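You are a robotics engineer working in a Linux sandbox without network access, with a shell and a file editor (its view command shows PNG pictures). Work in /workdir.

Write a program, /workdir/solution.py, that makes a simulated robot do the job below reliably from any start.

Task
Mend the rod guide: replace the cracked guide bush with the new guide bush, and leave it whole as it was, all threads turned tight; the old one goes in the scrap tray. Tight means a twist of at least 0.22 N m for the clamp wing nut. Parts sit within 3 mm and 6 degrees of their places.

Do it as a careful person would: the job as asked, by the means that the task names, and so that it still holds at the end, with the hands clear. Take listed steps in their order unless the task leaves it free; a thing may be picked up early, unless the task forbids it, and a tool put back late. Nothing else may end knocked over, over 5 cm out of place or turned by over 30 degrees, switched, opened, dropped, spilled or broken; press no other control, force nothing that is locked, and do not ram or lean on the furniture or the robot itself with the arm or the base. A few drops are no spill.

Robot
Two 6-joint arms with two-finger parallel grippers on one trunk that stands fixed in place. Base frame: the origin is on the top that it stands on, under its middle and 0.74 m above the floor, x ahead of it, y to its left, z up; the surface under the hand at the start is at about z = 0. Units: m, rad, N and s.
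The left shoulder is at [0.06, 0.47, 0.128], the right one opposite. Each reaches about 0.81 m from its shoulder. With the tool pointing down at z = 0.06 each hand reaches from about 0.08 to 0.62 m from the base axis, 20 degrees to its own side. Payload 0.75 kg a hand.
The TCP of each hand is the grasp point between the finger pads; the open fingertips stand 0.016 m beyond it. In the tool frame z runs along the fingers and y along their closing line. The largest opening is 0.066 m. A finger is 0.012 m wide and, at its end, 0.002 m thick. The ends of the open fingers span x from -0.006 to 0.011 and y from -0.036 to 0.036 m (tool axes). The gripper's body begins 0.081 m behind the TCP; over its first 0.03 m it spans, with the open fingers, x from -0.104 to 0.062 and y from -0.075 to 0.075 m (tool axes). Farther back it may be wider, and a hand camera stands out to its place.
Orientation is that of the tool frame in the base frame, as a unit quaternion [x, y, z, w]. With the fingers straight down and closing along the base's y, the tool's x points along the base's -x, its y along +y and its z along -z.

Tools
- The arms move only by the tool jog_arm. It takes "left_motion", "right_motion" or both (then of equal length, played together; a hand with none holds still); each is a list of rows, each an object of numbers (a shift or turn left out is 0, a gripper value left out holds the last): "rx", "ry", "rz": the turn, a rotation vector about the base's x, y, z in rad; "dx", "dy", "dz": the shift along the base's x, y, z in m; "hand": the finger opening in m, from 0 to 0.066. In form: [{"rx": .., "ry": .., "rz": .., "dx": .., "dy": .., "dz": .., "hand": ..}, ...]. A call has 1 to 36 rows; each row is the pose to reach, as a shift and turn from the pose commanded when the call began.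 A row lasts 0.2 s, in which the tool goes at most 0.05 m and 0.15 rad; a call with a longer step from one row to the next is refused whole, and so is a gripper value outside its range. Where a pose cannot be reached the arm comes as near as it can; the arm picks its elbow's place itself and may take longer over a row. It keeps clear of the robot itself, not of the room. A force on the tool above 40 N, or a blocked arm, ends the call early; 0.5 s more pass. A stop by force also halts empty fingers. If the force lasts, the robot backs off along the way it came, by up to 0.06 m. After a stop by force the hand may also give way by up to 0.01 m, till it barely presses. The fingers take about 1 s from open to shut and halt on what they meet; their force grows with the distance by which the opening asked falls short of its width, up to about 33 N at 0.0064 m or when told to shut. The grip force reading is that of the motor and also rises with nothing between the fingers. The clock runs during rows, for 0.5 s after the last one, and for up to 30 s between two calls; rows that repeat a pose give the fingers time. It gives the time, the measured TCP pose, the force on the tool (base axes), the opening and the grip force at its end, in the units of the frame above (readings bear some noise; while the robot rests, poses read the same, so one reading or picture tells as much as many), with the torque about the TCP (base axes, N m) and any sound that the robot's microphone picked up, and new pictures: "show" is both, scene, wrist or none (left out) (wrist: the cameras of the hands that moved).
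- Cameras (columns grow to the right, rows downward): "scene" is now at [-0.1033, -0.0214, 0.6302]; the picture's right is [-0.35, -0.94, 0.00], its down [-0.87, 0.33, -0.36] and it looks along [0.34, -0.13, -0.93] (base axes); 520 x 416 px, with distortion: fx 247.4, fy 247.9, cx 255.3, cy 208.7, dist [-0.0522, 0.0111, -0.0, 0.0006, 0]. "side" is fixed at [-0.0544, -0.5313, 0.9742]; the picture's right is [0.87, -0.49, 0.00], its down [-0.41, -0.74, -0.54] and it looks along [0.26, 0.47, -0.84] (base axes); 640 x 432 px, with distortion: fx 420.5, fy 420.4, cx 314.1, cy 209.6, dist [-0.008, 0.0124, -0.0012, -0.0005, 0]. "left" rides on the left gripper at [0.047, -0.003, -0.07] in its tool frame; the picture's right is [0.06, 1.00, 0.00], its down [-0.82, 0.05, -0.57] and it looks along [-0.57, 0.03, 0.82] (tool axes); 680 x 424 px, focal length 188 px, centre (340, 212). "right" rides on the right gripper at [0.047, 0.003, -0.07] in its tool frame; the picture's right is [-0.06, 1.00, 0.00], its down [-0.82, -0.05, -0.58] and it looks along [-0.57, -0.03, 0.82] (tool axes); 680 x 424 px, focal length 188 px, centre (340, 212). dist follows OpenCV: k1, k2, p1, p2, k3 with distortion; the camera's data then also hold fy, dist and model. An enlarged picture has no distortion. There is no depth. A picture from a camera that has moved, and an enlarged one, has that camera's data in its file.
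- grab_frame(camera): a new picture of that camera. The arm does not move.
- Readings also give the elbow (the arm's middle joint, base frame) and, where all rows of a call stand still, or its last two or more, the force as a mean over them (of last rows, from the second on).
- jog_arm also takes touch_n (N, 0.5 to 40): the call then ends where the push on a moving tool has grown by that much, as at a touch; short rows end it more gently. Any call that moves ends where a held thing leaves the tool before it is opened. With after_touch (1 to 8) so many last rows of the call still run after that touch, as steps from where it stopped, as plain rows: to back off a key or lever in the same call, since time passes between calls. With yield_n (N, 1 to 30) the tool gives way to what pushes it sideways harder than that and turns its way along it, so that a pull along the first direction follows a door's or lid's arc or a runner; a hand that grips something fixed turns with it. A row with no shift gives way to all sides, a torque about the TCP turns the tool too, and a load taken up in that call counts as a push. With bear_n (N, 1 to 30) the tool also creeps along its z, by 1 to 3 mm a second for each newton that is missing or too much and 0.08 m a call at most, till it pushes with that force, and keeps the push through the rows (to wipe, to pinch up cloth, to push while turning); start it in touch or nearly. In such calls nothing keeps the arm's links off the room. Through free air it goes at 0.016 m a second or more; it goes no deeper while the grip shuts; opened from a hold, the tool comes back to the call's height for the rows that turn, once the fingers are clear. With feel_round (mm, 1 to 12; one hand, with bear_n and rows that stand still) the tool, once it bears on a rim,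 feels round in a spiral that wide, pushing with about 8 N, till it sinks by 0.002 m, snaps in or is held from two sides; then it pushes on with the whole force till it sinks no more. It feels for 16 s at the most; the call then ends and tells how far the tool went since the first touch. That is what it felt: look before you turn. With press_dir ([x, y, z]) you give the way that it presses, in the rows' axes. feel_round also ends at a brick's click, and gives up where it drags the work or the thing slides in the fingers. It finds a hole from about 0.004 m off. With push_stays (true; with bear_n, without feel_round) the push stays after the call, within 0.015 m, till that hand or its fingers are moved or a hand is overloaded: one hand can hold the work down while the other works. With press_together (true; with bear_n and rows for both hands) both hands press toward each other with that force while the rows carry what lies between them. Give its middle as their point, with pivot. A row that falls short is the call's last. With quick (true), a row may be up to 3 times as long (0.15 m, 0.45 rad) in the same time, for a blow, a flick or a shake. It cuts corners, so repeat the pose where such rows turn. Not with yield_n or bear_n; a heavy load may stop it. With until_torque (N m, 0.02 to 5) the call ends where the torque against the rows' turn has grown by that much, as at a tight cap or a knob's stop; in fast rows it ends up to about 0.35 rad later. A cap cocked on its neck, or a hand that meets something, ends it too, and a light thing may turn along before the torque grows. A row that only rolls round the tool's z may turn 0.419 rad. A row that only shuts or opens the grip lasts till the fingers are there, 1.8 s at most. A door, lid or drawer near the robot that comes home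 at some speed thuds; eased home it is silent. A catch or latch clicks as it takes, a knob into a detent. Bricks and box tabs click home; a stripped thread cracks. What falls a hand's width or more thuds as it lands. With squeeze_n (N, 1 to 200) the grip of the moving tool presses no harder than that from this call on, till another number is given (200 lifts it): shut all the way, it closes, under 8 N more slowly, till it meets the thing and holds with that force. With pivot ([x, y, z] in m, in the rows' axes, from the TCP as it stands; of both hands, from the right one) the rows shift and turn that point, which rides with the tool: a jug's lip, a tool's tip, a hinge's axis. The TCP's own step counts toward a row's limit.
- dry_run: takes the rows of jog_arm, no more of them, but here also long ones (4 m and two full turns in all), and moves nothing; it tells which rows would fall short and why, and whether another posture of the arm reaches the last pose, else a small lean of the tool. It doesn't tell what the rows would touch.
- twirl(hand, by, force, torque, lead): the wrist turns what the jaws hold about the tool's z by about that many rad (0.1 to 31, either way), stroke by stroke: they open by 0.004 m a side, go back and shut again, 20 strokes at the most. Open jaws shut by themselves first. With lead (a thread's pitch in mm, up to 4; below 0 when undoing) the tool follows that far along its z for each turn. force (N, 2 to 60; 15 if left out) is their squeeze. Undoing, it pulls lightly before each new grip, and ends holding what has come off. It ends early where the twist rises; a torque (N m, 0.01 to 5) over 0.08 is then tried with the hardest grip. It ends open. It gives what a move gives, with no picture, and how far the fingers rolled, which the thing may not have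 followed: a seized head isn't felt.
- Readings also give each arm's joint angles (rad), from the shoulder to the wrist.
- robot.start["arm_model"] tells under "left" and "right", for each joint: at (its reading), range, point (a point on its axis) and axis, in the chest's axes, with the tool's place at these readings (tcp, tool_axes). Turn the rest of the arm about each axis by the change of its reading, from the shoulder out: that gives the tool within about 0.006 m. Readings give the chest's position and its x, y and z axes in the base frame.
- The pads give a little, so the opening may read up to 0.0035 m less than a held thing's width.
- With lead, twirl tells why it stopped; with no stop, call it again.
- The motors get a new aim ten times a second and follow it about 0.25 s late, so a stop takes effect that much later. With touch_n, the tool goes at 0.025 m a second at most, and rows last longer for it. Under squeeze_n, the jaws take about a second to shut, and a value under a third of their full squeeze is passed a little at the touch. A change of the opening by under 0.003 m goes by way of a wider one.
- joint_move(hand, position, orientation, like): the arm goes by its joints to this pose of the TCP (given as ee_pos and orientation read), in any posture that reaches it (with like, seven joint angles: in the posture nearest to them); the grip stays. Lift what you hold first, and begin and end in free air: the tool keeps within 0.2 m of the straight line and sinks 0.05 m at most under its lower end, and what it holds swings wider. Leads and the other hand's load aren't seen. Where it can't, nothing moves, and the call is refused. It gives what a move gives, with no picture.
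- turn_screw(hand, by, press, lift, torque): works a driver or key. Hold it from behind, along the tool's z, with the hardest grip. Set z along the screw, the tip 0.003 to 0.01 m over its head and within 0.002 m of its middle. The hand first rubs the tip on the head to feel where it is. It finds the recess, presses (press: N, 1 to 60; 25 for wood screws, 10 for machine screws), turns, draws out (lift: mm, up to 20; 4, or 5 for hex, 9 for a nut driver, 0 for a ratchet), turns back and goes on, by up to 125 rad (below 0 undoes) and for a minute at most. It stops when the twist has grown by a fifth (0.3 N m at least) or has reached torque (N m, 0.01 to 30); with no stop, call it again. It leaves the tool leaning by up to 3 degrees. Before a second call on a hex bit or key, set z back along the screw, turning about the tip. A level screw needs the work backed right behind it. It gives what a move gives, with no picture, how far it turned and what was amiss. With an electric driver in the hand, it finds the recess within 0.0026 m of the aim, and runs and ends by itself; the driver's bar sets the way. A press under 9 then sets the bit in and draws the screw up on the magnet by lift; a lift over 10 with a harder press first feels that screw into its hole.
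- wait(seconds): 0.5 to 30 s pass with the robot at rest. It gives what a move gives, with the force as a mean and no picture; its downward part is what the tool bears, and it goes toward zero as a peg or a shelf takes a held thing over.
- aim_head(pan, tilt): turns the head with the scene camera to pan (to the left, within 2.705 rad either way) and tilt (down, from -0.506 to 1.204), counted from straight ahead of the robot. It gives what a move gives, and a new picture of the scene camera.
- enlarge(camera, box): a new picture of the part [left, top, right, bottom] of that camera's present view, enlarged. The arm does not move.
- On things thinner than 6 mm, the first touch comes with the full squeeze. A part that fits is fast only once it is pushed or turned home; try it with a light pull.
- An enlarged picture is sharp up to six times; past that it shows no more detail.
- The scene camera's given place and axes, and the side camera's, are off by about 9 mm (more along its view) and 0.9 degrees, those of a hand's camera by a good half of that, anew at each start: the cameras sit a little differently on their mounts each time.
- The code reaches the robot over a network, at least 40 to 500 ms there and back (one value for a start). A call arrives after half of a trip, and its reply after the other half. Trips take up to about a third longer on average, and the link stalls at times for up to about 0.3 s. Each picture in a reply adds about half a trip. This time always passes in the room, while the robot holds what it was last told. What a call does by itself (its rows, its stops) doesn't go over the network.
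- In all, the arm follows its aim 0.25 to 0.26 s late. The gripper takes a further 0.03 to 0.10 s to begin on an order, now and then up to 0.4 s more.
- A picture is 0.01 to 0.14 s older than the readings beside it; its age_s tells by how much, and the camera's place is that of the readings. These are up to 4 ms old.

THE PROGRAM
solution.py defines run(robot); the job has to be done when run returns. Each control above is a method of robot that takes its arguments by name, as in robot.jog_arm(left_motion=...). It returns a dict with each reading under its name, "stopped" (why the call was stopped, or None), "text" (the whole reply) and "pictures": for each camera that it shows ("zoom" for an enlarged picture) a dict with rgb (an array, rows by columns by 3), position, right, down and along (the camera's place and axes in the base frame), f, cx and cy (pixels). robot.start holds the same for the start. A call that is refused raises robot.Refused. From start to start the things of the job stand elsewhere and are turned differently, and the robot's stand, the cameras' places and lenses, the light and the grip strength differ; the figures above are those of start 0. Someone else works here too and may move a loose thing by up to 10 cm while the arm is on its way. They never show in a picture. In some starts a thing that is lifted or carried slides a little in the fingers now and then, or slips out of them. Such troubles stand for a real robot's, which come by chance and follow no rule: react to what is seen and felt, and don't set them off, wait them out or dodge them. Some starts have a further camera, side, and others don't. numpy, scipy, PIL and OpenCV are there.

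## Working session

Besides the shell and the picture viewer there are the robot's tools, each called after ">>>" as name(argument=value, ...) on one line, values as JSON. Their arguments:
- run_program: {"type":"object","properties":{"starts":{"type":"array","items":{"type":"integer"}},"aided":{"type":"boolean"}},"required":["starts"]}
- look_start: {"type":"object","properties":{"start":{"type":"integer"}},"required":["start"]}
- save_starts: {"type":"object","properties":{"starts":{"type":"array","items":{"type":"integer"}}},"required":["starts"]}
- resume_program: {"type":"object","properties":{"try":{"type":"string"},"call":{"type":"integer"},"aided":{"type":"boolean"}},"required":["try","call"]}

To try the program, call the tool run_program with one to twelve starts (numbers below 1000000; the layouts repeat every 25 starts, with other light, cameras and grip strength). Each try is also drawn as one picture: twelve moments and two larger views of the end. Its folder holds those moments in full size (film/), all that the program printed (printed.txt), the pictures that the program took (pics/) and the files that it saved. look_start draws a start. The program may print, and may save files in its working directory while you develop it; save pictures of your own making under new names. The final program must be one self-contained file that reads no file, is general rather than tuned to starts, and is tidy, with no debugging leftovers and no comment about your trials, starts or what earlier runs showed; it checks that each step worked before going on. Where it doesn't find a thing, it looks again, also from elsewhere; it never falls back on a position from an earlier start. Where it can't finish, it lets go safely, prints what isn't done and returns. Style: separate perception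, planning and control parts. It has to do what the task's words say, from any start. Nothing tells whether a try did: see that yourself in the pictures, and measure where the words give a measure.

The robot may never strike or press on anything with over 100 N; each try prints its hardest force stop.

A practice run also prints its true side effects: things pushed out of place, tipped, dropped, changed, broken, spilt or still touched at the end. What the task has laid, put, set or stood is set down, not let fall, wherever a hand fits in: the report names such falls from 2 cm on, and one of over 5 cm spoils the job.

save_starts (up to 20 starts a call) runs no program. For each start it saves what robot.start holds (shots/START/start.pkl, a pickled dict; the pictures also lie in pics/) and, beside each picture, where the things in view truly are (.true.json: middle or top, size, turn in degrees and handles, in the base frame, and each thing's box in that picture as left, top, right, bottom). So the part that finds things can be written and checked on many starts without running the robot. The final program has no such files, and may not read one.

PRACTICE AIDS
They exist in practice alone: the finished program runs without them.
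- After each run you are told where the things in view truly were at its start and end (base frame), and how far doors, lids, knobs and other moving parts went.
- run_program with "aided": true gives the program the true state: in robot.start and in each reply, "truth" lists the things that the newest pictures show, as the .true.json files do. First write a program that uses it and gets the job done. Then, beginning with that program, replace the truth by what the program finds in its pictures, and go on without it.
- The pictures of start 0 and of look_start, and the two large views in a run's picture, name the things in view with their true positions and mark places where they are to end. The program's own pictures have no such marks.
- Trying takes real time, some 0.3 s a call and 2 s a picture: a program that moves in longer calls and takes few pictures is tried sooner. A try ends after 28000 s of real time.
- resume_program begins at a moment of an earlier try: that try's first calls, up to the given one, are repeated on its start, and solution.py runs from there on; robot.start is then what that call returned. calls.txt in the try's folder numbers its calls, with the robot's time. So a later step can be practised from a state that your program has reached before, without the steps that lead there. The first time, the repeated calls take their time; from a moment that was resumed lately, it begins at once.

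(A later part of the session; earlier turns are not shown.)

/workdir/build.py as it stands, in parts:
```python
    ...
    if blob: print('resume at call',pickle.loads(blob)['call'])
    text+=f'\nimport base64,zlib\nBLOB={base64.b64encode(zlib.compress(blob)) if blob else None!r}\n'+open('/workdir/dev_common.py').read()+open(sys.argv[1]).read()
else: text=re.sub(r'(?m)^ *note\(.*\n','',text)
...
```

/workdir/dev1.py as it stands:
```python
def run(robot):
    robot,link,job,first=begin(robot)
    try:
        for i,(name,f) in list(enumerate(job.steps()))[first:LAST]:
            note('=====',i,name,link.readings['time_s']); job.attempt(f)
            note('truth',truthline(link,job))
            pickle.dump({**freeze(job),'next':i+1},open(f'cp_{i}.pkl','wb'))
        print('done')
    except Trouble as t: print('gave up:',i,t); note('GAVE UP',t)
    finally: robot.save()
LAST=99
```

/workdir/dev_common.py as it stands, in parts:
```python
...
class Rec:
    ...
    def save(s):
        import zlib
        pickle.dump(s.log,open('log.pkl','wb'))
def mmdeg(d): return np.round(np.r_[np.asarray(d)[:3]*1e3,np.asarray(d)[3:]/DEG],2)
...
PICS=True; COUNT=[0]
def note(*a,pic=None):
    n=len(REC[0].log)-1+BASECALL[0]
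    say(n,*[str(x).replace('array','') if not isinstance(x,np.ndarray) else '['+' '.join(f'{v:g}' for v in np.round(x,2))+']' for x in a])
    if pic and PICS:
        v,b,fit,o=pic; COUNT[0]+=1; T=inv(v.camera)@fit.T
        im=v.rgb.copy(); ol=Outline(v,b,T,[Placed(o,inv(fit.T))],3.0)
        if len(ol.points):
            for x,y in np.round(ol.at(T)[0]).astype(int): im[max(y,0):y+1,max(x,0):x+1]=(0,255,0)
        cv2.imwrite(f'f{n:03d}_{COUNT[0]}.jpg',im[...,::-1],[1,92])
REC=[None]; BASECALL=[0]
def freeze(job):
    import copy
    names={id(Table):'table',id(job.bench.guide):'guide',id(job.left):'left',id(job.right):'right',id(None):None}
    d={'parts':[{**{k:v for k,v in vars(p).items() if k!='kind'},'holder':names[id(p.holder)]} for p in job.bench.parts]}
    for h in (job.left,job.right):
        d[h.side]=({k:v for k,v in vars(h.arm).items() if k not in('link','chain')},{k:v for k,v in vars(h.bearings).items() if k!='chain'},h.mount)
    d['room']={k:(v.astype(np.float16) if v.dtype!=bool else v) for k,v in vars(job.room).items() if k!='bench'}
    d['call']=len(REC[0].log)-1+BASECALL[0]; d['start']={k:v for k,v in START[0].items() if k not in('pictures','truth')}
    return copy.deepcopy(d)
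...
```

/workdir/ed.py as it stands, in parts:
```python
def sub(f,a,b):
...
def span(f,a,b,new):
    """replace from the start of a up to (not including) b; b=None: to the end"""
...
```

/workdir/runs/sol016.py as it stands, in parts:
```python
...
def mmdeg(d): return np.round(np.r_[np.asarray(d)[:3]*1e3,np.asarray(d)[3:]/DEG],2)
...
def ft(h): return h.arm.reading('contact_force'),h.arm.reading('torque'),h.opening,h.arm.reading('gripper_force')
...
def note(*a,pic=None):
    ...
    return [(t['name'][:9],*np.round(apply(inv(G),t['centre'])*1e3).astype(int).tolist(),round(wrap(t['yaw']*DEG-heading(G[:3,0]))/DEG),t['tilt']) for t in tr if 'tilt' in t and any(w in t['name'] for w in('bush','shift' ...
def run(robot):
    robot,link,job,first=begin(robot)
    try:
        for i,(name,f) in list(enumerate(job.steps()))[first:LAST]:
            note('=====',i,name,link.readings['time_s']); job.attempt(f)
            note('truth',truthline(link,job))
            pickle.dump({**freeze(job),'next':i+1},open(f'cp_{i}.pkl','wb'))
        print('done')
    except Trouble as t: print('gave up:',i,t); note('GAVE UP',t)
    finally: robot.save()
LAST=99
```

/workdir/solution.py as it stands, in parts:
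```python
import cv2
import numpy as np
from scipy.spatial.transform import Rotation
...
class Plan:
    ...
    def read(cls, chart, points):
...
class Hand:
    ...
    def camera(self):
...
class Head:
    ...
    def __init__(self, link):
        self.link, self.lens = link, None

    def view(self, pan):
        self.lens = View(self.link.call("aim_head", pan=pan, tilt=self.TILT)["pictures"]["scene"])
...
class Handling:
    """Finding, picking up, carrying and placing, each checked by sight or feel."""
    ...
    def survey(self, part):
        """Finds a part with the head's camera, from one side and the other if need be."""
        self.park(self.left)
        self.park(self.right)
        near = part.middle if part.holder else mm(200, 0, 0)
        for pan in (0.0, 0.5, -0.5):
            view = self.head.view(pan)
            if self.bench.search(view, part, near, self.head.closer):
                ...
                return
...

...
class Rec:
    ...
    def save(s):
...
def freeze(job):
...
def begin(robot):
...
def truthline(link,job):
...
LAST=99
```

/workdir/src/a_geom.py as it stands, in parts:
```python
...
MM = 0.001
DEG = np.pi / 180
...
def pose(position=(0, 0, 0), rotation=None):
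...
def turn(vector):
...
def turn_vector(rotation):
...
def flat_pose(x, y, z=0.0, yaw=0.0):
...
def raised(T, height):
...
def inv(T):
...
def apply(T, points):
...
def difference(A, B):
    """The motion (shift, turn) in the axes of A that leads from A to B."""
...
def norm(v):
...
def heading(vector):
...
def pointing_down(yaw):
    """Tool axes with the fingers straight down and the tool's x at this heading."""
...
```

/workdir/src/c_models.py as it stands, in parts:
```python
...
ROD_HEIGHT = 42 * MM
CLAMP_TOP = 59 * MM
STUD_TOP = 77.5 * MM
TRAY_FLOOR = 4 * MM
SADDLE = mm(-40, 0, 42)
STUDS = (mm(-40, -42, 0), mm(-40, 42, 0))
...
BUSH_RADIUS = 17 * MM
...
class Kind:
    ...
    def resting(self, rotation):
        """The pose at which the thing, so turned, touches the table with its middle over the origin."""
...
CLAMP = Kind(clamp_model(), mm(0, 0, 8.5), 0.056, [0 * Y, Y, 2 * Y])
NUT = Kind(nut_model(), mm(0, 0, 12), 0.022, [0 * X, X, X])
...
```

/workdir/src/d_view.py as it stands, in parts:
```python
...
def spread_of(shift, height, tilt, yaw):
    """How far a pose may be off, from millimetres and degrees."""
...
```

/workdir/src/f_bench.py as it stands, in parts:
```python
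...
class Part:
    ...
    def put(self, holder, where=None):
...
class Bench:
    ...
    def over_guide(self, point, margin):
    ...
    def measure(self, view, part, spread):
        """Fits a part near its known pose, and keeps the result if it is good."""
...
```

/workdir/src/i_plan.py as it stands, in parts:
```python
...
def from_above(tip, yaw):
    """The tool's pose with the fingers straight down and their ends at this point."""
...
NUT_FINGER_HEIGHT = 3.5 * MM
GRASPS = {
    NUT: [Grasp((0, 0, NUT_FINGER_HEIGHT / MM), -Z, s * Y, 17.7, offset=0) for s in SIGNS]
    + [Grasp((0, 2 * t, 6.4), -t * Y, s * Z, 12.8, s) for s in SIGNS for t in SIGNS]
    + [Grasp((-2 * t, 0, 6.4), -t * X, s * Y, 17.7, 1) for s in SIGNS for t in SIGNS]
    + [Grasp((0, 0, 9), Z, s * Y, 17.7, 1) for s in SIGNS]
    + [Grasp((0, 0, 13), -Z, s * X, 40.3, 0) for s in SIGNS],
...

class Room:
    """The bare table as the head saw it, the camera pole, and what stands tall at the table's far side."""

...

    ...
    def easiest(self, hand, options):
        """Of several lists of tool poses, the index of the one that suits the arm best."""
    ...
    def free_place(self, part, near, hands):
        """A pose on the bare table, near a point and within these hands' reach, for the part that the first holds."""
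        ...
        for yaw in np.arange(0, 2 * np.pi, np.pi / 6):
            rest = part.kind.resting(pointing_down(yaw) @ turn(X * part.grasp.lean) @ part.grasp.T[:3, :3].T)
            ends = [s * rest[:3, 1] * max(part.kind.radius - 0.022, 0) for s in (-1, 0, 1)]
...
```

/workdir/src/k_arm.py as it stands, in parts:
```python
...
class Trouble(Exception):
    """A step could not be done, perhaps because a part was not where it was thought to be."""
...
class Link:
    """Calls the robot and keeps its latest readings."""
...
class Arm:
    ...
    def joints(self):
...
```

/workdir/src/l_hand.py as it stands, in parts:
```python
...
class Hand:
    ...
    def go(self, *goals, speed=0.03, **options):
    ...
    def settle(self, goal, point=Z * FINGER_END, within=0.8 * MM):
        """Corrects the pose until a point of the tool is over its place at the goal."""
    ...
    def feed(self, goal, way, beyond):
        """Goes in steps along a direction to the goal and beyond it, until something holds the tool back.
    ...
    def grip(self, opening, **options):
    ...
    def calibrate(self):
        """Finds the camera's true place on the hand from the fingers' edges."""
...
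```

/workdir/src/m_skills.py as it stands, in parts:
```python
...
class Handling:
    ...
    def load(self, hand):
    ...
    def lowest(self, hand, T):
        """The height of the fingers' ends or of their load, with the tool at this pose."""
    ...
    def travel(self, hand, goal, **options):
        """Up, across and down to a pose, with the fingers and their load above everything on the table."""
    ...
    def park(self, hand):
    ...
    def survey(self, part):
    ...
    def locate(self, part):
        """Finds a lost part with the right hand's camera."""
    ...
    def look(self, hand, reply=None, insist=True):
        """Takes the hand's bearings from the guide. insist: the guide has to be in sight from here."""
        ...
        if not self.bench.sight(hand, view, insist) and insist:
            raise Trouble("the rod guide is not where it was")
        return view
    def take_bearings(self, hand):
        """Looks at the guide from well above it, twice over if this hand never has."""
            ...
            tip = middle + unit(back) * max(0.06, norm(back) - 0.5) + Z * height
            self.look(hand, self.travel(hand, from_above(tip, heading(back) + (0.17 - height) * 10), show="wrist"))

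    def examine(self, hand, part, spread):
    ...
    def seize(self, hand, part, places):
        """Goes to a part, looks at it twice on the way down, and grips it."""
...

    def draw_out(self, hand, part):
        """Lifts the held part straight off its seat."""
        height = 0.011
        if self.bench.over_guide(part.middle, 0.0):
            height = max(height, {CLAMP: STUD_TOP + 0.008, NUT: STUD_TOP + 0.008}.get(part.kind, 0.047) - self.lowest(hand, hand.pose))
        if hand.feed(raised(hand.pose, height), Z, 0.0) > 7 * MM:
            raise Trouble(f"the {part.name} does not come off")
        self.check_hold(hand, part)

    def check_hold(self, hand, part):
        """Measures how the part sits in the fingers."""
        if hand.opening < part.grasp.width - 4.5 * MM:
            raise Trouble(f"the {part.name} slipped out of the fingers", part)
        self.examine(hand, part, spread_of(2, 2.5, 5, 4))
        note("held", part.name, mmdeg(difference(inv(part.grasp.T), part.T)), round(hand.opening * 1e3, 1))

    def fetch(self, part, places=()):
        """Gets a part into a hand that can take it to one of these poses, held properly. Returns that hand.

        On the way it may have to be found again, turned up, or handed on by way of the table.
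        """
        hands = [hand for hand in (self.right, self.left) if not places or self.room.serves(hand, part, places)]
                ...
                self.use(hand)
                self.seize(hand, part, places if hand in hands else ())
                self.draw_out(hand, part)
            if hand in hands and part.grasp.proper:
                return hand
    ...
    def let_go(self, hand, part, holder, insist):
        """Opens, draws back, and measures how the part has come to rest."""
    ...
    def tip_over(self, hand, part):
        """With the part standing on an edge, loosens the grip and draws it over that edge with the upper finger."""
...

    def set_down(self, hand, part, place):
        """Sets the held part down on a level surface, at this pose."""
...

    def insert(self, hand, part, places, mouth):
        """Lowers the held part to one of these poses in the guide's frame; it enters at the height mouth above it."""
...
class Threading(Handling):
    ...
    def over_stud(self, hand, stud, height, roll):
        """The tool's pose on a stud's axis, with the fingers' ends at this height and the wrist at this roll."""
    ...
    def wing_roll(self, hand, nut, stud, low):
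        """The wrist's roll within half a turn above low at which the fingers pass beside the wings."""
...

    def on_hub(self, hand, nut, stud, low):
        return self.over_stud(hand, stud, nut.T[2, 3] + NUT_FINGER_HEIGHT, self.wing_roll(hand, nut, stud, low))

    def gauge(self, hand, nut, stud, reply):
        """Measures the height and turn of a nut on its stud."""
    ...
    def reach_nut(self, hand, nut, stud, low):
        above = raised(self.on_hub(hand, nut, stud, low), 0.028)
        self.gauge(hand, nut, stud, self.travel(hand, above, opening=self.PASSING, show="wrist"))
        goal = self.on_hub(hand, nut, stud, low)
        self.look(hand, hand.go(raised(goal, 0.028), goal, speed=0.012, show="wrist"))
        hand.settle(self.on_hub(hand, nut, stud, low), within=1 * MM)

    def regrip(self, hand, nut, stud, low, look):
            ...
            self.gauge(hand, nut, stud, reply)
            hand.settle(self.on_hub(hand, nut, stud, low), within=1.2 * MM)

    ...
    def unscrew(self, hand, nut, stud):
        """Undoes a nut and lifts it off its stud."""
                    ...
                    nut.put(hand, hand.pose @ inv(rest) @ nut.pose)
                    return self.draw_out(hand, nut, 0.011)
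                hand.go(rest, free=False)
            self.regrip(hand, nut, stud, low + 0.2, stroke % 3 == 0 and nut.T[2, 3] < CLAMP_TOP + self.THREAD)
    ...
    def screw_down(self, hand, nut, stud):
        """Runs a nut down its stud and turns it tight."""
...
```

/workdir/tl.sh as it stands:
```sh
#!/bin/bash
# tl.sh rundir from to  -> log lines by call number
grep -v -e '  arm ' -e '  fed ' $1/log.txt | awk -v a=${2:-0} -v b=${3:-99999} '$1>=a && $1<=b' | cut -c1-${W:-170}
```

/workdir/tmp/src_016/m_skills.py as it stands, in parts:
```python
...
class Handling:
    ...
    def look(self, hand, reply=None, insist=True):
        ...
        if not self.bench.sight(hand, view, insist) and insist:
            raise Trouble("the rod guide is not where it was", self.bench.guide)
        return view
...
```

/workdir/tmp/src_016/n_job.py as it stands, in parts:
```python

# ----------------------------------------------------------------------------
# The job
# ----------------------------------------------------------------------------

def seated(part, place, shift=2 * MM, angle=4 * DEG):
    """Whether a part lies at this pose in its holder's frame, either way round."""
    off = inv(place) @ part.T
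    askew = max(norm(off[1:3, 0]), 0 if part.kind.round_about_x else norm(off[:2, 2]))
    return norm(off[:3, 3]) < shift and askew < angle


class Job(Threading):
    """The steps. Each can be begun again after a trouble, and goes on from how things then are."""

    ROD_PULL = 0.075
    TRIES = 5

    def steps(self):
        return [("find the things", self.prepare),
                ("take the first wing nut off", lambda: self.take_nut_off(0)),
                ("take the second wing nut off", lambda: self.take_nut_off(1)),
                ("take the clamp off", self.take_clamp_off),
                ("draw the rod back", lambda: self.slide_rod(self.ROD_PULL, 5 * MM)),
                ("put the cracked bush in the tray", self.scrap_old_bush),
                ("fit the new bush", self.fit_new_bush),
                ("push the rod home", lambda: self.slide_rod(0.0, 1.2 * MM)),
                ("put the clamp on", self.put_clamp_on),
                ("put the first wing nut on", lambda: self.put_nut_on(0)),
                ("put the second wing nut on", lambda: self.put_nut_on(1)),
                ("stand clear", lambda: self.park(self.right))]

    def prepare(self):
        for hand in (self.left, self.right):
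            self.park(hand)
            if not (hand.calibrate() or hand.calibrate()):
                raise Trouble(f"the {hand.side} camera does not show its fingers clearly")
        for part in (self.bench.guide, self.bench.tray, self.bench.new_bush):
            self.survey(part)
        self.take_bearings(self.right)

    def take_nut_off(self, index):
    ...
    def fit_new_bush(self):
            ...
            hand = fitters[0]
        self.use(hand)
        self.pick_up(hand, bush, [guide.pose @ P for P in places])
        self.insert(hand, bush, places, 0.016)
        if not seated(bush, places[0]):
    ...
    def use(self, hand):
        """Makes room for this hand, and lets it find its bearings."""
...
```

```bash
cd /workdir && cat > tmp/e1.py <<'EOF'
from ed import *
# ---- handling
span('m','    def draw_out(self, hand, part):','    def check_hold','''    def draw_out(self, hand, part):
        """Lifts the held part straight off its seat."""
        rest, height = hand.pose, 0.011
        if self.bench.over_guide(part.middle, 0.0):
            free_from = STUD_TOP + 0.008 if part.kind in (CLAMP, NUT) else ROD_HEIGHT + 0.005
            height = max(height, free_from - self.lowest(hand, rest))
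        if hand.feed(raised(rest, height), Z, 0.0) > 7 * MM:
            hand.go(rest, speed=0.006, free=False)
            hand.grip(part.grasp.opening)
            part.put(Table)
            raise Trouble(f"the {part.name} does not come off", part)
        self.check_hold(hand, part)

''')
sub('m','''    def fetch(self, part, places=()):
        """Gets a part into a hand that can take it to one of these poses, held properly. Returns that hand.

        On the way it may have to be found again, turned up, or handed on by way of the table.
''','''    def fetch(self, part, places=(), anyhow=False):
        """Gets a part into a hand that can take it to one of these poses. Returns that hand.

        On the way it may have to be found again, handed on by way of the table, or, unless it may be held
        anyhow, turned up.
''')
sub('m','''                self.seize(hand, part, places if hand in hands else ())
                self.draw_out(hand, part)
            if hand in hands and part.grasp.proper:''','''                self.seize(hand, part, places if hand in hands and not anyhow else ())
                self.draw_out(hand, part)
            if hand in hands and (anyhow or part.grasp.proper):''')
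span('m','    def set_down(self, hand, part, place):','    def insert(','''    def lower(self, hand, part, place):
        """Lowers the held part until it rests on a level surface, at this pose."""
        self.look(hand, self.travel(hand, raised(place, 0.014) @ inv(part.T), show="wrist"), False)
        self.check_hold(hand, part)
        if hand.feed(place @ inv(part.T), -Z, 0.018) > 8 * MM:
            raise Trouble(f"something is in the way of the {part.name}")

    def put_aside(self, hand, part, taker):
        """Sets the held part down on the bare table, within the reach of the hand that takes it next."""
        self.lower(hand, part, self.room.free_place(part, apply(self.bench.guide.pose, SADDLE), [hand, taker]))
        if part.grasp.lean:
            self.tip_over(hand, part)
        else:
            self.let_go(hand, part, Table, False)

''')
# ---- threading
span('m','    def on_hub(self','    def gauge(','''    def on_hub(self, hand, nut, stud, low=None):
        """The tool's pose for gripping the hub: with the wrist's roll above low, or else near its present one."""
        low = hand.arm.joints[5] - np.pi / 2 if low is None else low
        return self.over_stud(hand, stud, nut.T[2, 3] + NUT_FINGER_HEIGHT, self.wing_roll(hand, nut, stud, low))

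''')
sub('m','''        above = raised(self.on_hub(hand, nut, stud, low), 0.028)
''','''        self.use(hand)
        above = raised(self.on_hub(hand, nut, stud, low), 0.028)
''')
sub('m','''        goal = self.on_hub(hand, nut, stud, low)
''','''        goal = self.on_hub(hand, nut, stud)
''')
sub('m','hand.settle(self.on_hub(hand, nut, stud, low), within=1 * MM)','hand.settle(self.on_hub(hand, nut, stud), within=1 * MM)')
sub('m','hand.settle(self.on_hub(hand, nut, stud, low), within=1.2 * MM)','hand.settle(self.on_hub(hand, nut, stud), within=1.2 * MM)')
sub('m','''                    return self.draw_out(hand, nut, 0.011)
''','''                    nut.grasp = min(GRASPS[NUT], key=lambda grasp: norm(turn_vector(nut.T @ grasp.T)) + (not grasp.proper))
                    return self.draw_out(hand, nut)
''')
open('/workdir/src/n_job.py','w').write('''

# ----------------------------------------------------------------------------
# The job
# ----------------------------------------------------------------------------

def seated(part, place, axis):
    """Whether a part lies at this pose in its holder's frame, with this axis of its own in line."""
    off, middle = inv(place) @ part.T, part.kind.middle
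    return norm(apply(off, middle) - middle) < 2.5 * MM and norm(np.cross(off[:3, :3] @ axis, axis)) < 4 * DEG


class Job(Threading):
    """The steps. Each can be begun again after a trouble, and goes on from how things then are."""

    ROD_PULL = 0.075
    TRIES = 6

    def steps(self):
        return [("find the things", self.prepare),
                ("take the first wing nut off", lambda: self.take_nut_off(0)),
                ("take the second wing nut off", lambda: self.take_nut_off(1)),
                ("take the clamp off", self.take_clamp_off),
                ("draw the rod back", lambda: self.slide_rod(self.ROD_PULL, 5 * MM)),
                ("put the cracked bush in the tray", self.scrap_old_bush),
                ("fit the new bush", self.fit_new_bush),
                ("push the rod home", lambda: self.slide_rod(0.0, 1.2 * MM)),
                ("put the clamp on", self.put_clamp_on),
                ("screw the first wing nut tight", lambda: self.put_nut_on(0)),
                ("screw the second wing nut tight", lambda: self.put_nut_on(1)),
                ("stand clear", self.free_hands)]

    def prepare(self):
        for hand in (self.left, self.right):
            self.park(hand)
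            if not (hand.calibrate() or hand.calibrate()):
                raise Trouble(f"the {hand.side} camera does not show its fingers clearly")
        for part in (self.bench.guide, self.bench.tray, self.bench.new_bush):
            self.survey(part)
        self.take_bearings(self.right)

    def take_nut_off(self, index):
        nut = self.bench.nuts[index]
        if nut.holder is self.bench.guide:
            self.unscrew(self.right, nut, STUDS[index])
        self.put_aside(self.fetch(nut), nut, self.right)

    def take_clamp_off(self):
        self.put_aside(self.fetch(self.bench.clamp), self.bench.clamp, self.right)

    def slide_rod(self, to, within):
        hand, rod, guide = self.right, self.bench.rod, self.bench.guide
        self.use(hand)
        for _ in range(4):
            self.seize(hand, rod, [guide.pose @ pose((to, 0, ROD_HEIGHT))])
            for _ in range(10):
                at = (inv(guide.pose) @ rod.pose)[0, 3]
                if abs(to - at) < within / 2:
                    break
                goal = guide.pose @ pose((at + np.clip(to - at, -0.02, 0.02), 0, ROD_HEIGHT)) @ inv(rod.T)
                self.look(hand, hand.go(goal, speed=0.008, free=False, show="wrist"))
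                note("rod", mmdeg(difference(guide.pose, rod.pose)), ft(hand))
            self.let_go(hand, rod, guide, True)
            note("rod at", mmdeg(difference(np.eye(4), rod.T)))
            if abs(rod.T[0, 3] - to) < within:
                return
        raise Trouble("the rod does not slide")

    def scrapped(self):
        bush = self.bench.old_bush
        at = apply(inv(self.bench.tray.pose), bush.middle)
        return bush.holder is Table and np.abs(at[:2]).max() < 0.05 and at[2] < 0.035

    def scrap_old_bush(self):
        bush, tray = self.bench.old_bush, self.bench.tray
        if self.scrapped():
            return
        hand = self.fetch(bush, [raised(tray.pose, BUSH_RADIUS)], anyhow=True)
        for _ in range(3):
            before = tray.middle
            places = [raised(tray.pose, TRAY_FLOOR) @ resting_as_held(bush, k * np.pi / 2) for k in range(4)]
            place = places[self.room.easiest(hand, [[P @ inv(bush.T)] for P in places])]
            view = self.look(hand, self.travel(hand, raised(place, 0.09) @ inv(bush.T), show="wrist"), False)
            if not self.bench.measure(view, tray, spread_of(6, 4, 1, 3)):
                raise Trouble("the scrap tray is not where it was", tray)
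            if norm((tray.middle - before)[:2]) < 0.012:
                break
        self.lower(hand, bush, place)
        self.let_go(hand, bush, Table, False)
        if not self.scrapped():
            raise Trouble("the cracked bush is not in the tray")

    def fit(self, part, places, mouth):
        hand = self.fetch(part, [self.bench.guide.pose @ place for place in places])
        self.insert(hand, part, places, mouth)

    def fit_new_bush(self):
        bush = self.bench.new_bush
        self.fit(bush, [flat_pose(*SADDLE, yaw) for yaw in (0, np.pi)], 0.016)
        if not seated(bush, pose(SADDLE), X):
            raise Trouble("the new bush does not sit in the saddle")

    def put_clamp_on(self):
        clamp = self.bench.clamp
        self.fit(clamp, [pose(SADDLE)], STUD_TOP - SADDLE[2])
        if not seated(clamp, pose(SADDLE), Y):
            raise Trouble("the clamp does not sit on the saddle")

    def put_nut_on(self, index):
        nut, stud, start = self.bench.nuts[index], STUDS[index], CLAMP_TOP + self.THREAD
        if nut.holder is not self.bench.guide or nut.T[2, 3] > start + 2 * MM:
            self.fit(nut, [flat_pose(*stud[:2], start, k * np.pi / 4) for k in range(8)], STUD_TOP - start)
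        self.screw_down(self.right, nut, stud)

    def free_hands(self):
        """Lets go of what is fixed, takes note of what has been lost, and parks the hands."""
        for hand in (self.left, self.right):
            part = self.load(hand)
            if part is self.bench.rod:
                part.put(self.bench.guide)
            elif part:
                hand.grip(0.0)
                if hand.opening < part.grasp.width - 4.5 * MM:
                    part.put(Table, raised(part.pose, 0.015 - part.middle[2]))
                    part.lost = True
            if not self.load(hand):
                hand.grip(max(hand.opening, 0.044))
            self.park(hand)

    def regroup(self, missing):
        """After a trouble: finds the guide again, and then whatever is not where it was thought to be."""
        bench = self.bench
        self.free_hands()
        if self.room is None or missing is bench.guide:
            return self.room and self.survey(bench.guide) or None
        view = self.take_bearings(self.right)
        if missing is bench.tray:
            self.survey(missing)
        elif missing is bench.rod:
            bench.measure(view, missing, spread_of(25, 1, 1, 1))
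        elif missing and missing.holder in (Table, bench.guide):
            missing.lost = True
        for part in bench.parts:
            if part.lost:
                self.locate(part)

    def attempt(self, step):
        trouble = None
        for _ in range(self.TRIES):
            try:
                if trouble:
                    self.regroup(trouble.missing)
                return step()
            except Trouble as new_trouble:
                trouble = new_trouble
                note("TROUBLE", trouble)
        raise trouble

    def give_up(self):
        """Sets down what is held and stands clear, as far as that can still be done."""
        for action in (self.free_hands, lambda: self.unload(self.left), lambda: self.unload(self.right), self.free_hands):
            try:
                action()
            except Trouble as trouble:
                print(f"While standing clear: {trouble}.")

    def unload(self, hand):
        if self.load(hand):
            self.put_aside(hand, self.load(hand), hand)
''')
span('n','        if self.room is None or missing is bench.guide:','        if missing is bench.tray:','''        if self.room is None:
            return
        if missing is bench.guide:
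            self.survey(missing)
        view = self.take_bearings(self.right)
''')
sub('n','elif missing and missing.holder in (Table, bench.guide):','elif missing and missing.kind.tumbles and missing.holder in (Table, bench.guide):')
sub('m','raise Trouble("the rod guide is not where it was")','raise Trouble("the rod guide is not where it was", self.bench.guide)')
sub('m','''            self.look(hand, self.travel(hand, from_above(tip, heading(back) + (0.17 - height) * 10), show="wrist"))
''','''            goal = from_above(tip, heading(back) + (0.17 - height) * 10)
            view = self.look(hand, self.travel(hand, goal, show="wrist"))
        return view
''')
sub('i','''class Room:
''','''def resting_as_held(part, yaw, lean=0.0):
    """The pose at which a held part touches the table at the origin, with the tool so turned and leaning."""
    return part.kind.resting(pointing_down(yaw) @ turn(X * lean) @ part.grasp.T[:3, :3].T)


class Room:
''')
sub('i','rest = part.kind.resting(pointing_down(yaw) @ turn(X * part.grasp.lean) @ part.grasp.T[:3, :3].T)','rest = resting_as_held(part, yaw, part.grasp.lean)')
open('/workdir/src/z_main.py','w').write('''

def run(robot):
    job = Job(Link(robot))
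    steps = job.steps()
    for index, (_, step) in enumerate(steps):
        try:
            job.attempt(step)
        except Trouble as trouble:
            job.give_up()
            print(f"Stopped, because {trouble}. Not done: {'; '.join(name for name, _ in steps[index:])}.")
            return
    print("The rod guide has its new bush, both wing nuts are tight, and the cracked bush is in the tray.")
''')
EOF
PYTHONPATH=. python3 tmp/e1.py && python3 -c "import lib" && W=200 ./tl.sh runs/016_start27 0 9999 | grep -n -B6 -A12 -m1 STOP; cat runs/016_start27/printed.txt; ls runs/016_start27 | grep -v '^f[0-9]'
```

```text
113-115 feed 1.2 -0.0 ([3.3, 4.5, -0.5], [0.08, 0.01, 0.04], 0.0167, 31.3)
114-116 go right [-0.42 -0.15 -1.35 -0.06 0.11 -0.06]
115-117 go right [0.35 0.64 -1.31 0.02 -0.01 0.2]
116-117 feed 1.3 -0.0 ([3.9, 6.9, 1.3], [-0.05, 0.05, 0.04], 0.0167, 31.7)
117-118 measure wing nut 0.86 311 [-0.12 0.27 -1.89 -0.03 -0.83 -0.01]
118-118 held wing nut [-0.32 0.02 -19.84 1.13 -0.07 179.85] 16.7
119:119 STOP stopped in row 17 (right hand): the held thing left the tool; the commanded pose is now the measured one ['right_width: 0.0', 'right_gripper_force: 24.4', 'heard: thud', 'stopped in row 17 (r
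120-119 TROUBLE the right arm was stopped (stopped in row 17 (right hand): the held thing left the tool; the commanded pose is now the measured one)
121-122 go right [-0.82 3.77 -1.76 -0.1 0.07 0.55]
122-124 search rod guide 0.95 719 [218.28 -61.17 -0.54 -1.19 -0.93 -132.05]
123-125 go right [1.47 -1.07 -0.86 -0.52 0.2 -0.26]
124-125 sight 0.86 300 [-0.85 -0.17 -0.19 0.04 0.31 -0.01]
125-126 go right [0.11 -0.58 1.57 0.28 0.05 -0.27]
126-126 sight 0.78 214 [0.58 0.45 -0.27 0.27 0.15 0.01]
127-127 measure wing nut 0.32 91 [12.22 -11.25 1.74 -15.35 -0.18 0.69]
128-127 TROUBLE the wing nut is not where it was
129-130 go right [0.59 0.05 -0.62 0 -0.21 0.01]
130-132 search rod guide 0.95 722 [218.32 -61.22 -0.68 -1.17 -0.95 -132.04]
131-133 go right [-0.42 -1.57 -1.54 -0.24 0.24 0.07]
gave up: 2 the wing nut is not where it was
calls.txt
cp_0.pkl
cp_1.pkl
film
film.png
fits.pkl
log.pkl
log.txt
pics
printed.txt
solution.py
```

```bash
cd /workdir && cat > tmp/e2.py <<'EOF'
from ed import *
sub('l','''        self.link, self.lens = link, None
''','''        self.link, self.lens = link, None
        self.pans = deque((0.0, 0.5, -0.5))
''')
sub('a','import cv2\n','from collections import deque\n\nimport cv2\n')
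sub('m','for pan in (0.0, 0.5, -0.5):','for pan in self.head.pans:')
sub('n','''        self.free_hands()
        if self.room is None:
''','''        self.free_hands()
        self.head.pans.rotate()
        if self.room is None:
''')
f='/workdir/dev_common.py'
sub(f,'def note(*a,pic=None):','''KEPT=[]
def keep_record(n,a,pic,keep):
    b,part,extra=keep; v=pic[0]; KN={id(globals()[k]):k for k in('BASE','TRAY','ROD','BUSH','OLD_BUSH','CLAMP','NUT')}
    state=[(p.name,KN[id(p.kind)],p.pose if p.holder and (p.holder is not b.guide or b.guide.holder) else None,p.as_built,type(p.holder).__name__,p.lost) for p in b.parts]
    KEPT.append(dict(call=n,what=a[0],camera=v.camera.copy(),blocked=zlib.compress(np.packbits(v.blocked>0).tobytes()),state=state,index=b.parts.index(part),extra=extra,
        T=pic[2].T,share=pic[2].share,count=pic[2].count,truth=REC[0].log[-1][2].get('truth')))
def note(*a,pic=None,keep=None):''')
sub(f,"    if pic and PICS:","    if keep: keep_record(n,a,pic,keep)\n    if pic and PICS:")
sub(f,"        pickle.dump(s.log,open('log.pkl','wb'))","        pickle.dump(s.log,open('log.pkl','wb')); pickle.dump(KEPT,open('fits.pkl','wb'))")
sub(f,"if k!='kind'},'holder':names[id(p.holder)]}","if k not in('kind','grasp')},'holder':names[id(p.holder)]}")
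sub(f,"note('=====',i,name,link.readings['time_s']); job.attempt(f)","note('=====',i,name,link.readings['time_s']); STEP[0]=i; job.attempt(f)")
sub(f,"def run(robot):\n","STEP=[0]\ndef run(robot):\n")
sub(f,"except Trouble as t: print('gave up:',i,t); note('GAVE UP',t)","except Trouble as t: print('gave up:',i,t); note('GAVE UP',t); job.give_up()")
EOF
PYTHONPATH=. python3 tmp/e2.py && python3 -m pyflakes --version 2>&1 | head -1
cat > chk.py <<'EOF'
"""crude static check of the built solution: unknown names / attributes, unused definitions, long lines"""
import ast,builtins,re,sys,numpy as np,cv2,collections
from scipy.spatial.transform import Rotation
s=open('/workdir/solution.py').read(); t=ast.parse(s)
defs=set(); loads=collections.Counter(); attrs=collections.Counter(); adefs=set()
for n in ast.walk(t):
    if isinstance(n,(ast.FunctionDef,ast.ClassDef)): defs.add(n.name); adefs.add(n.name)
    elif isinstance(n,ast.arg): defs.add(n.arg)
    elif isinstance(n,ast.alias): defs.add(n.asname or n.name)
    elif isinstance(n,ast.ExceptHandler) and n.name: defs.add(n.name)
    elif isinstance(n,ast.Name):
        if isinstance(n.ctx,ast.Load): loads[n.id]+=1
        else: defs.add(n.id); adefs.add(n.id)
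    elif isinstance(n,ast.Attribute):
        if isinstance(n.ctx,ast.Load): attrs[n.attr]+=1
        else: adefs.add(n.attr)
known=set().union(*map(dir,(np,cv2,Rotation,np.ndarray,np.linalg,np.random,np.random.Generator,list,dict,str,collections.deque,np.maximum,np.testing)))
print('unknown names',[n for n in loads if n not in defs and not hasattr(builtins,n)])
print('unknown attrs',[a for a in attrs if a not in adefs and a not in known])
print('unused',[d for d in (defs|adefs) if not loads[d] and not attrs[d] and d[0]!='_'])
print('long lines',[(i+1,len(l)) for i,l in enumerate(s.split('\n')) if len(l)>120]); print(len(s.split('\n')),'lines')
EOF
python3 build.py && python3 chk.py && python3 build.py dev1.py && cp solution.py runs/sol017.py
```

```text
unknown names []
unknown attrs ['Refused']
unused ['score', 'between']
long lines [(381, 125), (681, 122), (1112, 126), (1116, 122), (1351, 122), (1744, 123), (1940, 122)]
1962 linesTraceback (most recent call last):
  File "/workdir/tmp/e2.py", line 25, in <module>
    sub(f,"note('=====',i,name,link.readings['time_s']); job.attempt(f)","note('=====',i,name,link.readings['time_s']); STEP[0]=i; job.attempt(f)")
    ~~~^^^^^^^^^^^^^^^^^^^^^^^^^^^^^^^^^^^^^^^^^^^^^^^^^^^^^^^^^^^^^^^^^^^^^^^^^^^^^^^^^^^^^^^^^^^^^^^^^^^^^^^^^^^^^^^^^^^^^^^^^^^^^^^^^^^^^^^^^^^^
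  File "/workdir/ed.py", line 3, in sub
    s=open(f).read(); assert s.count(a)==1,(f,a[:80],s.count(a)); open(f,'w').write(s.replace(a,b))
                             ^^^^^^^^^^^^^
AssertionError: ('/workdir/dev_common.py', "note('=====',i,name,link.readings['time_s']); job.attempt(f)", 0)
```

```bash
cd /workdir && grep -n "pans" src/* && grep -n "keep" dev_common.py | cut -c1-120 && cat dev1.py
```

```text
src/l_hand.py:162:        self.pans = deque((0.0, 0.5, -0.5))
src/m_skills.py:50:        for pan in self.head.pans:
src/n_job.py:134:        self.head.pans.rotate()
24:def keep_record(n,a,pic,keep):
25:    b,part,extra=keep; v=pic[0]; KN={id(globals()[k]):k for k in('BASE','TRAY','ROD','BUSH','OLD_BUSH','CLAMP','NUT')
29:def note(*a,pic=None,keep=None):
32:    if keep: keep_record(n,a,pic,keep)
def run(robot):
    robot,link,job,first=begin(robot)
    try:
        for i,(name,f) in list(enumerate(job.steps()))[first:LAST]:
            note('=====',i,name,link.readings['time_s']); job.attempt(f)
            note('truth',truthline(link,job))
            pickle.dump({**freeze(job),'next':i+1},open(f'cp_{i}.pkl','wb'))
        print('done')
    except Trouble as t: print('gave up:',i,t); note('GAVE UP',t)
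    finally: robot.save()
LAST=99
```

```bash
cd /workdir && cat > dev1.py <<'EOF'
STEP=[0]; DROPS=[]; LAST=99
def inject(job,robot):
    """dev only: opens the fingers part of the way along a carry, once in each step named in DROPS"""
    rng=np.random.default_rng(int(robot.start['pictures']['right']['rgb'].sum())); left=list(DROPS); travel=Handling.travel
    def dropping(s,hand,goal,**o):
        part=s.load(hand); here=hand.pose
        if part and STEP[0] in left and norm((goal-here)[:2,3])>0.04:
            left.remove(STEP[0]); t=rng.uniform(0,1)
            A,B=[raised(T,max(s.CLEAR-s.lowest(hand,T),0)) for T in(here,goal)]
            mid=pose(A[:3,3]+t*(B-A)[:3,3],turn(t*turn_vector(B@inv(A)))@A[:3,:3]@turn(rng.normal(0,.12,3)))
            hand.go(A,mid); hand.grip(hand.opening+0.008); hand.grip(0.0); note('DROP',part.name,round(t,2),np.round(apply(inv(s.bench.guide.pose),part.middle)*1e3))
            raise Trouble('dropped on purpose')
        return travel(s,hand,goal,**o)
    Handling.travel=dropping
def run(robot):
    robot,link,job,first=begin(robot)
    if DROPS: inject(job,robot)
    try:
        for i,(name,f) in list(enumerate(job.steps()))[first:LAST]:
            note('=====',i,name,link.readings['time_s']); STEP[0]=i; job.attempt(f)
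            note('truth',truthline(link,job))
            pickle.dump({**freeze(job),'next':i+1},open(f'cp_{i}.pkl','wb'))
        print('done')
    except Trouble as t: print('gave up:',i,t); note('GAVE UP',t); job.give_up()
    finally: robot.save()
EOF
python3 build.py dev1.py && cp solution.py runs/sol017.py && mkdir -p tmp/src_017 && cp src/* tmp/src_017/ && echo ok
```

```text
ok
```

>>> run_program(starts=[25,28,2,10], aided=true)

```text
start 25: the program ran to its end; ended at 893 s after 463 calls; force stops 0; side effects: none; picture: runs/017_start25/film.png
truly, at the start (base frame, m): rod guide middle [0.198, -0.034, 0.038], turned -55.0 degrees; new guide bush middle [0.216, 0.152, 0.027], turned 9.0 degrees; shift rod middle [0.208, -0.048, 0.042], turned -55.0 degrees; bush clamp middle [0.176, -0.001, 0.051], turned -55.0 degrees; clamp wing nut middle [0.141, -0.026, 0.071], turned -55.0 degrees; clamp wing nut middle [0.21, 0.023, 0.071], turned -55.0 degrees; cracked guide bush middle [0.176, -0.001, 0.042], turned -55.0 degrees; scrap tray top [0.11, -0.29, 0.004], turned -127.0 degrees; blue work t-shirt middle [0.404, 0.557, 0.048], its own corners (two of the hem, then the upper outer ends) [[0.42, 0.581, 0.071], [0.314, 0.531, 0.005], [0.39, 0.574, 0.005], [0.468, 0.439, 0.005]], the middle of its top edge [0.419, 0.511, 0.01], 13% lying open; wash basket middle [0.398, 0.55, 0.02], turned -90.0 degrees; folded work t-shirt middle [0.387, -0.594, 0.029], turned -89.0 degrees; folded work t-shirt middle [0.404, -0.589, 0.009], turned -91.0 degrees; rod guide leaflet middle [0.492, -0.126, 0.133], turned -77.0 degrees; scrap tray middle [0.11, -0.29, 0.015], turned -127.0 degrees; first cream parts board middle [0.131, 0.247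, 0.013], turned -91.0 degrees
truly, at the end (base frame, m): rod guide middle [0.198, -0.034, 0.038], turned -55.0 degrees; new guide bush middle [0.176, -0.001, 0.042], turned -55.0 degrees; shift rod middle [0.209, -0.048, 0.042], turned -55.0 degrees; bush clamp middle [0.176, -0.001, 0.051], turned -55.0 degrees; clamp wing nut middle [0.141, -0.025, 0.071], turned -125.0 degrees; clamp wing nut middle [0.21, 0.023, 0.071], turned -142.0 degrees; cracked guide bush middle [0.114, -0.288, 0.021], turned -37.0 degrees; scrap tray top [0.11, -0.29, 0.004], turned -127.0 degrees; scrap tray middle [0.11, -0.29, 0.015], turned -127.0 degrees; first cream parts board middle [0.131, 0.247, 0.013], turned -91.0 degrees; blue work t-shirt middle [0.404, 0.557, 0.048], its own corners (two of the hem, then the upper outer ends) [[0.42, 0.581, 0.071], [0.314, 0.531, 0.005], [0.39, 0.574, 0.005], [0.468, 0.439, 0.005]], the middle of its top edge [0.419, 0.511, 0.01], 13% lying open; wash basket middle [0.398, 0.55, 0.02], turned -90.0 degrees; folded work t-shirt middle [0.387, -0.594, 0.029], turned -89.0 degrees; rod guide leaflet middle [0.492, -0.126, 0.133], turned -77.0 degrees; folded work t-shirt middle [0.404, -0.589, 0.009], turned -91.0 degrees
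done

start 28: the program ran to its end; ended at 1088 s after 460 calls; force stops 0; side effects: none; picture: runs/017_start28/film.png
truly, at the start (base frame, m): rod guide middle [0.235, -0.029, 0.038], turned -104.0 degrees; new guide bush middle [0.224, 0.143, 0.027], turned 4.0 degrees; shift rod middle [0.231, -0.045, 0.042], turned -104.0 degrees; bush clamp middle [0.244, 0.01, 0.051], turned -104.0 degrees; clamp wing nut middle [0.204, 0.02, 0.071], turned -104.0 degrees; clamp wing nut middle [0.285, 0.0, 0.071], turned -104.0 degrees; cracked guide bush middle [0.244, 0.01, 0.042], turned -104.0 degrees; scrap tray top [0.06, -0.289, 0.004], turned -108.0 degrees; folded work t-shirt middle [0.387, -0.594, 0.029], turned -89.0 degrees; folded work t-shirt middle [0.404, -0.589, 0.009], turned -91.0 degrees; rod guide leaflet middle [0.502, -0.104, 0.133], turned -93.0 degrees; first cream parts board middle [0.226, 0.238, 0.013], turned -81.0 degrees
truly, at the end (base frame, m): rod guide middle [0.235, -0.029, 0.038], turned -104.0 degrees; new guide bush middle [0.244, 0.01, 0.042], turned 77.0 degrees; shift rod middle [0.231, -0.046, 0.042], turned -103.0 degrees; bush clamp middle [0.244, 0.011, 0.051], turned -103.0 degrees; clamp wing nut middle [0.204, 0.02, 0.071], turned 47.0 degrees; clamp wing nut middle [0.285, 0.0, 0.071], turned -9.0 degrees; cracked guide bush middle [0.062, -0.291, 0.021], turned -19.0 degrees; scrap tray top [0.06, -0.289, 0.004], turned -108.0 degrees; first cream parts board middle [0.226, 0.238, 0.013], turned -81.0 degrees; scrap tray middle [0.06, -0.289, 0.015], turned -108.0 degrees; blue work t-shirt middle [0.404, 0.557, 0.048], its own corners (two of the hem, then the upper outer ends) [[0.42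, 0.581, 0.071], [0.314, 0.531, 0.005], [0.39, 0.574, 0.005], [0.468, 0.439, 0.005]], the middle of its top edge [0.419, 0.511, 0.01], 13% lying open; folded work t-shirt middle [0.387, -0.594, 0.029], turned -89.0 degrees; wash basket middle [0.398, 0.55, 0.02], turned -90.0 degrees; folded work t-shirt middle [0.404, -0.589, 0.009], turned -91.0 degrees; rod guide leaflet middle [0.502, -0.104, 0.133], turned -93.0 degrees
done

start 2: the program ran to its end; ended at 500 s after 208 calls; force stops 0; side effects: none; picture: runs/017_start2/film.png
truly, at the start (base frame, m): rod guide middle [0.219, -0.058, 0.038], turned -132.0 degrees; new guide bush middle [-0.023, 0.135, 0.017], turned -34.0 degrees; shift rod middle [0.208, -0.07, 0.042], turned -132.0 degrees; bush clamp middle [0.246, -0.028, 0.051], turned -132.0 degrees; clamp wing nut middle [0.214, 0.0, 0.071], turned -132.0 degrees; clamp wing nut middle [0.277, -0.057, 0.071], turned -132.0 degrees; cracked guide bush middle [0.246, -0.028, 0.042], turned -132.0 degrees; scrap tray top [0.113, -0.266, 0.004], turned -99.0 degrees; rod guide leaflet middle [0.525, 0.006, 0.133], turned -105.0 degrees; first cream parts board middle [0.18, 0.249, 0.013], turned -93.0 degrees; folded work t-shirt middle [0.387, -0.594, 0.029], turned -89.0 degrees; folded work t-shirt middle [0.404, -0.589, 0.009], turned -91.0 degrees; scrap tray middle [0.113, -0.266, 0.015], turned -99.0 degrees
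truly, at the end (base frame, m): rod guide middle [0.219, -0.058, 0.038], turned -132.0 degrees; new guide bush middle [-0.023, 0.135, 0.017], turned -34.0 degrees; shift rod middle [0.158, -0.125, 0.04], turned -132.0 degrees; bush clamp middle [0.256, -0.214, 0.009], turned 150.0 degrees; clamp wing nut middle [0.159, 0.056, 0.012], turned 90.0 degrees; clamp wing nut middle [0.308, -0.137, 0.012], turned -120.0 degrees; cracked guide bush middle [0.117, -0.267, 0.021], turned 171.0 degrees; scrap tray top [0.113, -0.266, 0.004], turned -99.0 degrees; first cream parts board middle [0.18, 0.249, 0.013], turned -93.0 degrees; scrap tray middle [0.113, -0.266, 0.015], turned -99.0 degrees; blue work t-shirt middle [0.404, 0.557, 0.048], its own corners (two of the hem, then the upper outer ends) [[0.42, 0.581, 0.071], [0.314, 0.531, 0.005], [0.39, 0.574, 0.005], [0.468, 0.44, 0.005]], the middle of its top edge [0.419, 0.512, 0.01], 13% lying open; wash basket middle [0.398, 0.55, 0.02], turned -90.0 degrees; folded work t-shirt middle [0.387, -0.594, 0.029], turned -89.0 degrees; folded work t-shirt middle [0.404, -0.589, 0.009], turned -91.0 degrees
gave up: 6 the new bush is out of the right arm's reach

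start 10: the program ran to its end; ended at 450 s after 213 calls; force stops 0; side effects: none; picture: runs/017_start10/film.png
truly, at the start (base frame, m): rod guide middle [0.219, -0.048, 0.038], turned -85.0 degrees; new guide bush middle [-0.018, 0.125, 0.017], turned -95.0 degrees; shift rod middle [0.22, -0.064, 0.042], turned -85.0 degrees; bush clamp middle [0.215, -0.008, 0.051], turned -85.0 degrees; clamp wing nut middle [0.173, -0.012, 0.071], turned -85.0 degrees; clamp wing nut middle [0.257, -0.004, 0.071], turned -85.0 degrees; cracked guide bush middle [0.215, -0.008, 0.042], turned -85.0 degrees; scrap tray top [0.173, -0.323, 0.004], turned -98.0 degrees; blue work t-shirt middle [0.404, 0.557, 0.048], its own corners (two of the hem, then the upper outer ends) [[0.42, 0.581, 0.071], [0.314, 0.531, 0.005], [0.39, 0.574, 0.005], [0.468, 0.439, 0.005]], the middle of its top edge [0.419, 0.511, 0.01], 13% lying open; wash basket middle [0.398, 0.55, 0.02], turned -90.0 degrees; folded work t-shirt middle [0.387, -0.594, 0.029], turned -89.0 degrees; folded work t-shirt middle [0.404, -0.589, 0.009], turned -91.0 degrees; scrap tray middle [0.173, -0.323, 0.015], turned -98.0 degrees; first cream parts board middle [0.209, 0.223, 0.013], turned -104.0 degrees; rod guide leaflet middle [0.524, -0.077, 0.133], turned -95.0 degrees
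truly, at the end (base frame, m): rod guide middle [0.217, -0.049, 0.038], turned -83.0 degrees; new guide bush middle [-0.018, 0.125, 0.017], turned -95.0 degrees; shift rod middle [0.227, -0.14, 0.04], turned -83.0 degrees; bush clamp middle [0.334, -0.189, 0.009], turned -30.0 degrees; clamp wing nut middle [0.34, -0.026, 0.012], turned -120.0 degrees; clamp wing nut middle [0.102, -0.123, 0.012], turned -90.0 degrees; cracked guide bush middle [0.179, -0.328, 0.021], turned -8.0 degrees; scrap tray top [0.174, -0.323, 0.004], turned -98.0 degrees; scrap tray middle [0.174, -0.323, 0.015], turned -98.0 degrees; first cream parts board middle [0.209, 0.223, 0.013], turned -104.0 degrees; blue work t-shirt middle [0.404, 0.557, 0.048], its own corners (two of the hem, then the upper outer ends) [[0.42, 0.581, 0.071], [0.314, 0.531, 0.005], [0.39, 0.574, 0.005], [0.468, 0.439, 0.005]], the middle of its top edge [0.419, 0.511, 0.01], 13% lying open; wash basket middle [0.398, 0.55, 0.02], turned -90.0 degrees; folded work t-shirt middle [0.387, -0.594, 0.029], turned -89.0 degrees; folded work t-shirt middle [0.404, -0.589, 0.009], turned -91.0 degrees; rod guide leaflet middle [0.524, -0.077, 0.133], turned -95.0 degrees
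gave up: 6 the new bush is out of the right arm's reach
```

```bash
cd /workdir; for s in 2 10; do grep -n "=====" runs/017_start$s/log.txt | tail -1; W=200 ./tl.sh runs/017_start$s 0 9999 | sed -n '/===== 6/,$p' | head -14; grep "search new" runs/017_start$s/log.txt; done; grep -c TROUBLE runs/017_*/log.txt; python3 - <<'EOF'
import pickle
L=pickle.load(open('runs/017_start25/log.pkl','rb'))
for n,k,r in L[::-1]:
    if r.get('truth'):
        print([t for t in r['truth'] if 'nut' in t['name']]); break
EOF
```

```text
292:183 ===== 6 fit the new bush 442.8
183 ===== 6 fit the new bush 442.8
183 grasps [inf inf inf inf inf inf inf inf inf inf inf inf]
183 grasps [inf inf inf inf inf inf inf inf inf inf inf inf]
183 grasps [inf inf inf inf inf inf inf inf inf inf inf inf]
183 TROUBLE the new bush is out of the right arm's reach
186 go right [-0.21 2.08 -1.15 -0.26 0.18 0.05]
187 go right [0.61 -2.54 2.61 0.24 -0.02 -0.12]
187 sight 0.9 218 [-0.95 0.11 -0.62 0.07 0.15 0.23]
187 grasps [inf inf inf inf inf inf inf inf inf inf inf inf]
187 grasps [inf inf inf inf inf inf inf inf inf inf inf inf]
187 grasps [inf inf inf inf inf inf inf inf inf inf inf inf]
187 TROUBLE the new bush is out of the right arm's reach
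190 go right [1.08 -0.34 0.72 -0.2 -0.04 -0.09]
191 go right [-0.42 0.42 0.54 0.23 0.14 -0.06]
16 search new bush 0.99 162 [-35.2 123.9 23.4 1.54 -0.53 -33.84]
298:188 ===== 6 fit the new bush 397.6
188 ===== 6 fit the new bush 397.6
188 grasps [inf inf inf inf inf inf inf inf inf inf inf inf]
188 grasps [inf inf inf inf inf inf inf inf inf inf inf inf]
188 grasps [inf inf inf inf inf inf inf inf inf inf inf inf]
188 TROUBLE the new bush is out of the right arm's reach
191 go right [0.45 0.43 -1.27 -0.26 0.26 -0.1]
192 go right [-0.73 -0.14 0.53 -0.01 0.16 0.13]
192 sight 0.85 199 [-1.55 0.96 -2.3 0.07 0.16 0.13]
192 grasps [inf inf inf inf inf inf inf inf inf inf inf inf]
192 grasps [inf inf inf inf inf inf inf inf inf inf inf inf]
192 grasps [inf inf inf inf inf inf inf inf inf inf inf inf]
192 TROUBLE the new bush is out of the right arm's reach
195 go right [-1.09 0.75 0.02 -0.05 -0.11 -0.09]
196 go right [0.31 0.51 0.99 0.03 0.1 -0.12]
16 search new bush 0.98 121 [-23.94 133.83 16.27 -117.91 129.47 -7.55]
runs/017_start10/log.txt:6
runs/017_start2/log.txt:6
runs/017_start25/log.txt:0
runs/017_start28/log.txt:1
[{'name': 'clamp wing nut', 'centre': [0.141, -0.025, 0.071], 'size': [0.04, 0.018, 0.024], 'yaw': -125.0, 'tilt': 0, 'foot_top_z': [0.059, 0.083]}, {'name': 'clamp wing nut', 'centre': [0.21, 0.023, 0.071], 'size': [0.04, 0.018, 0.024], 'yaw': -142.0, 'tilt': 0, 'foot_top_z': [0.059, 0.083]}]
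```

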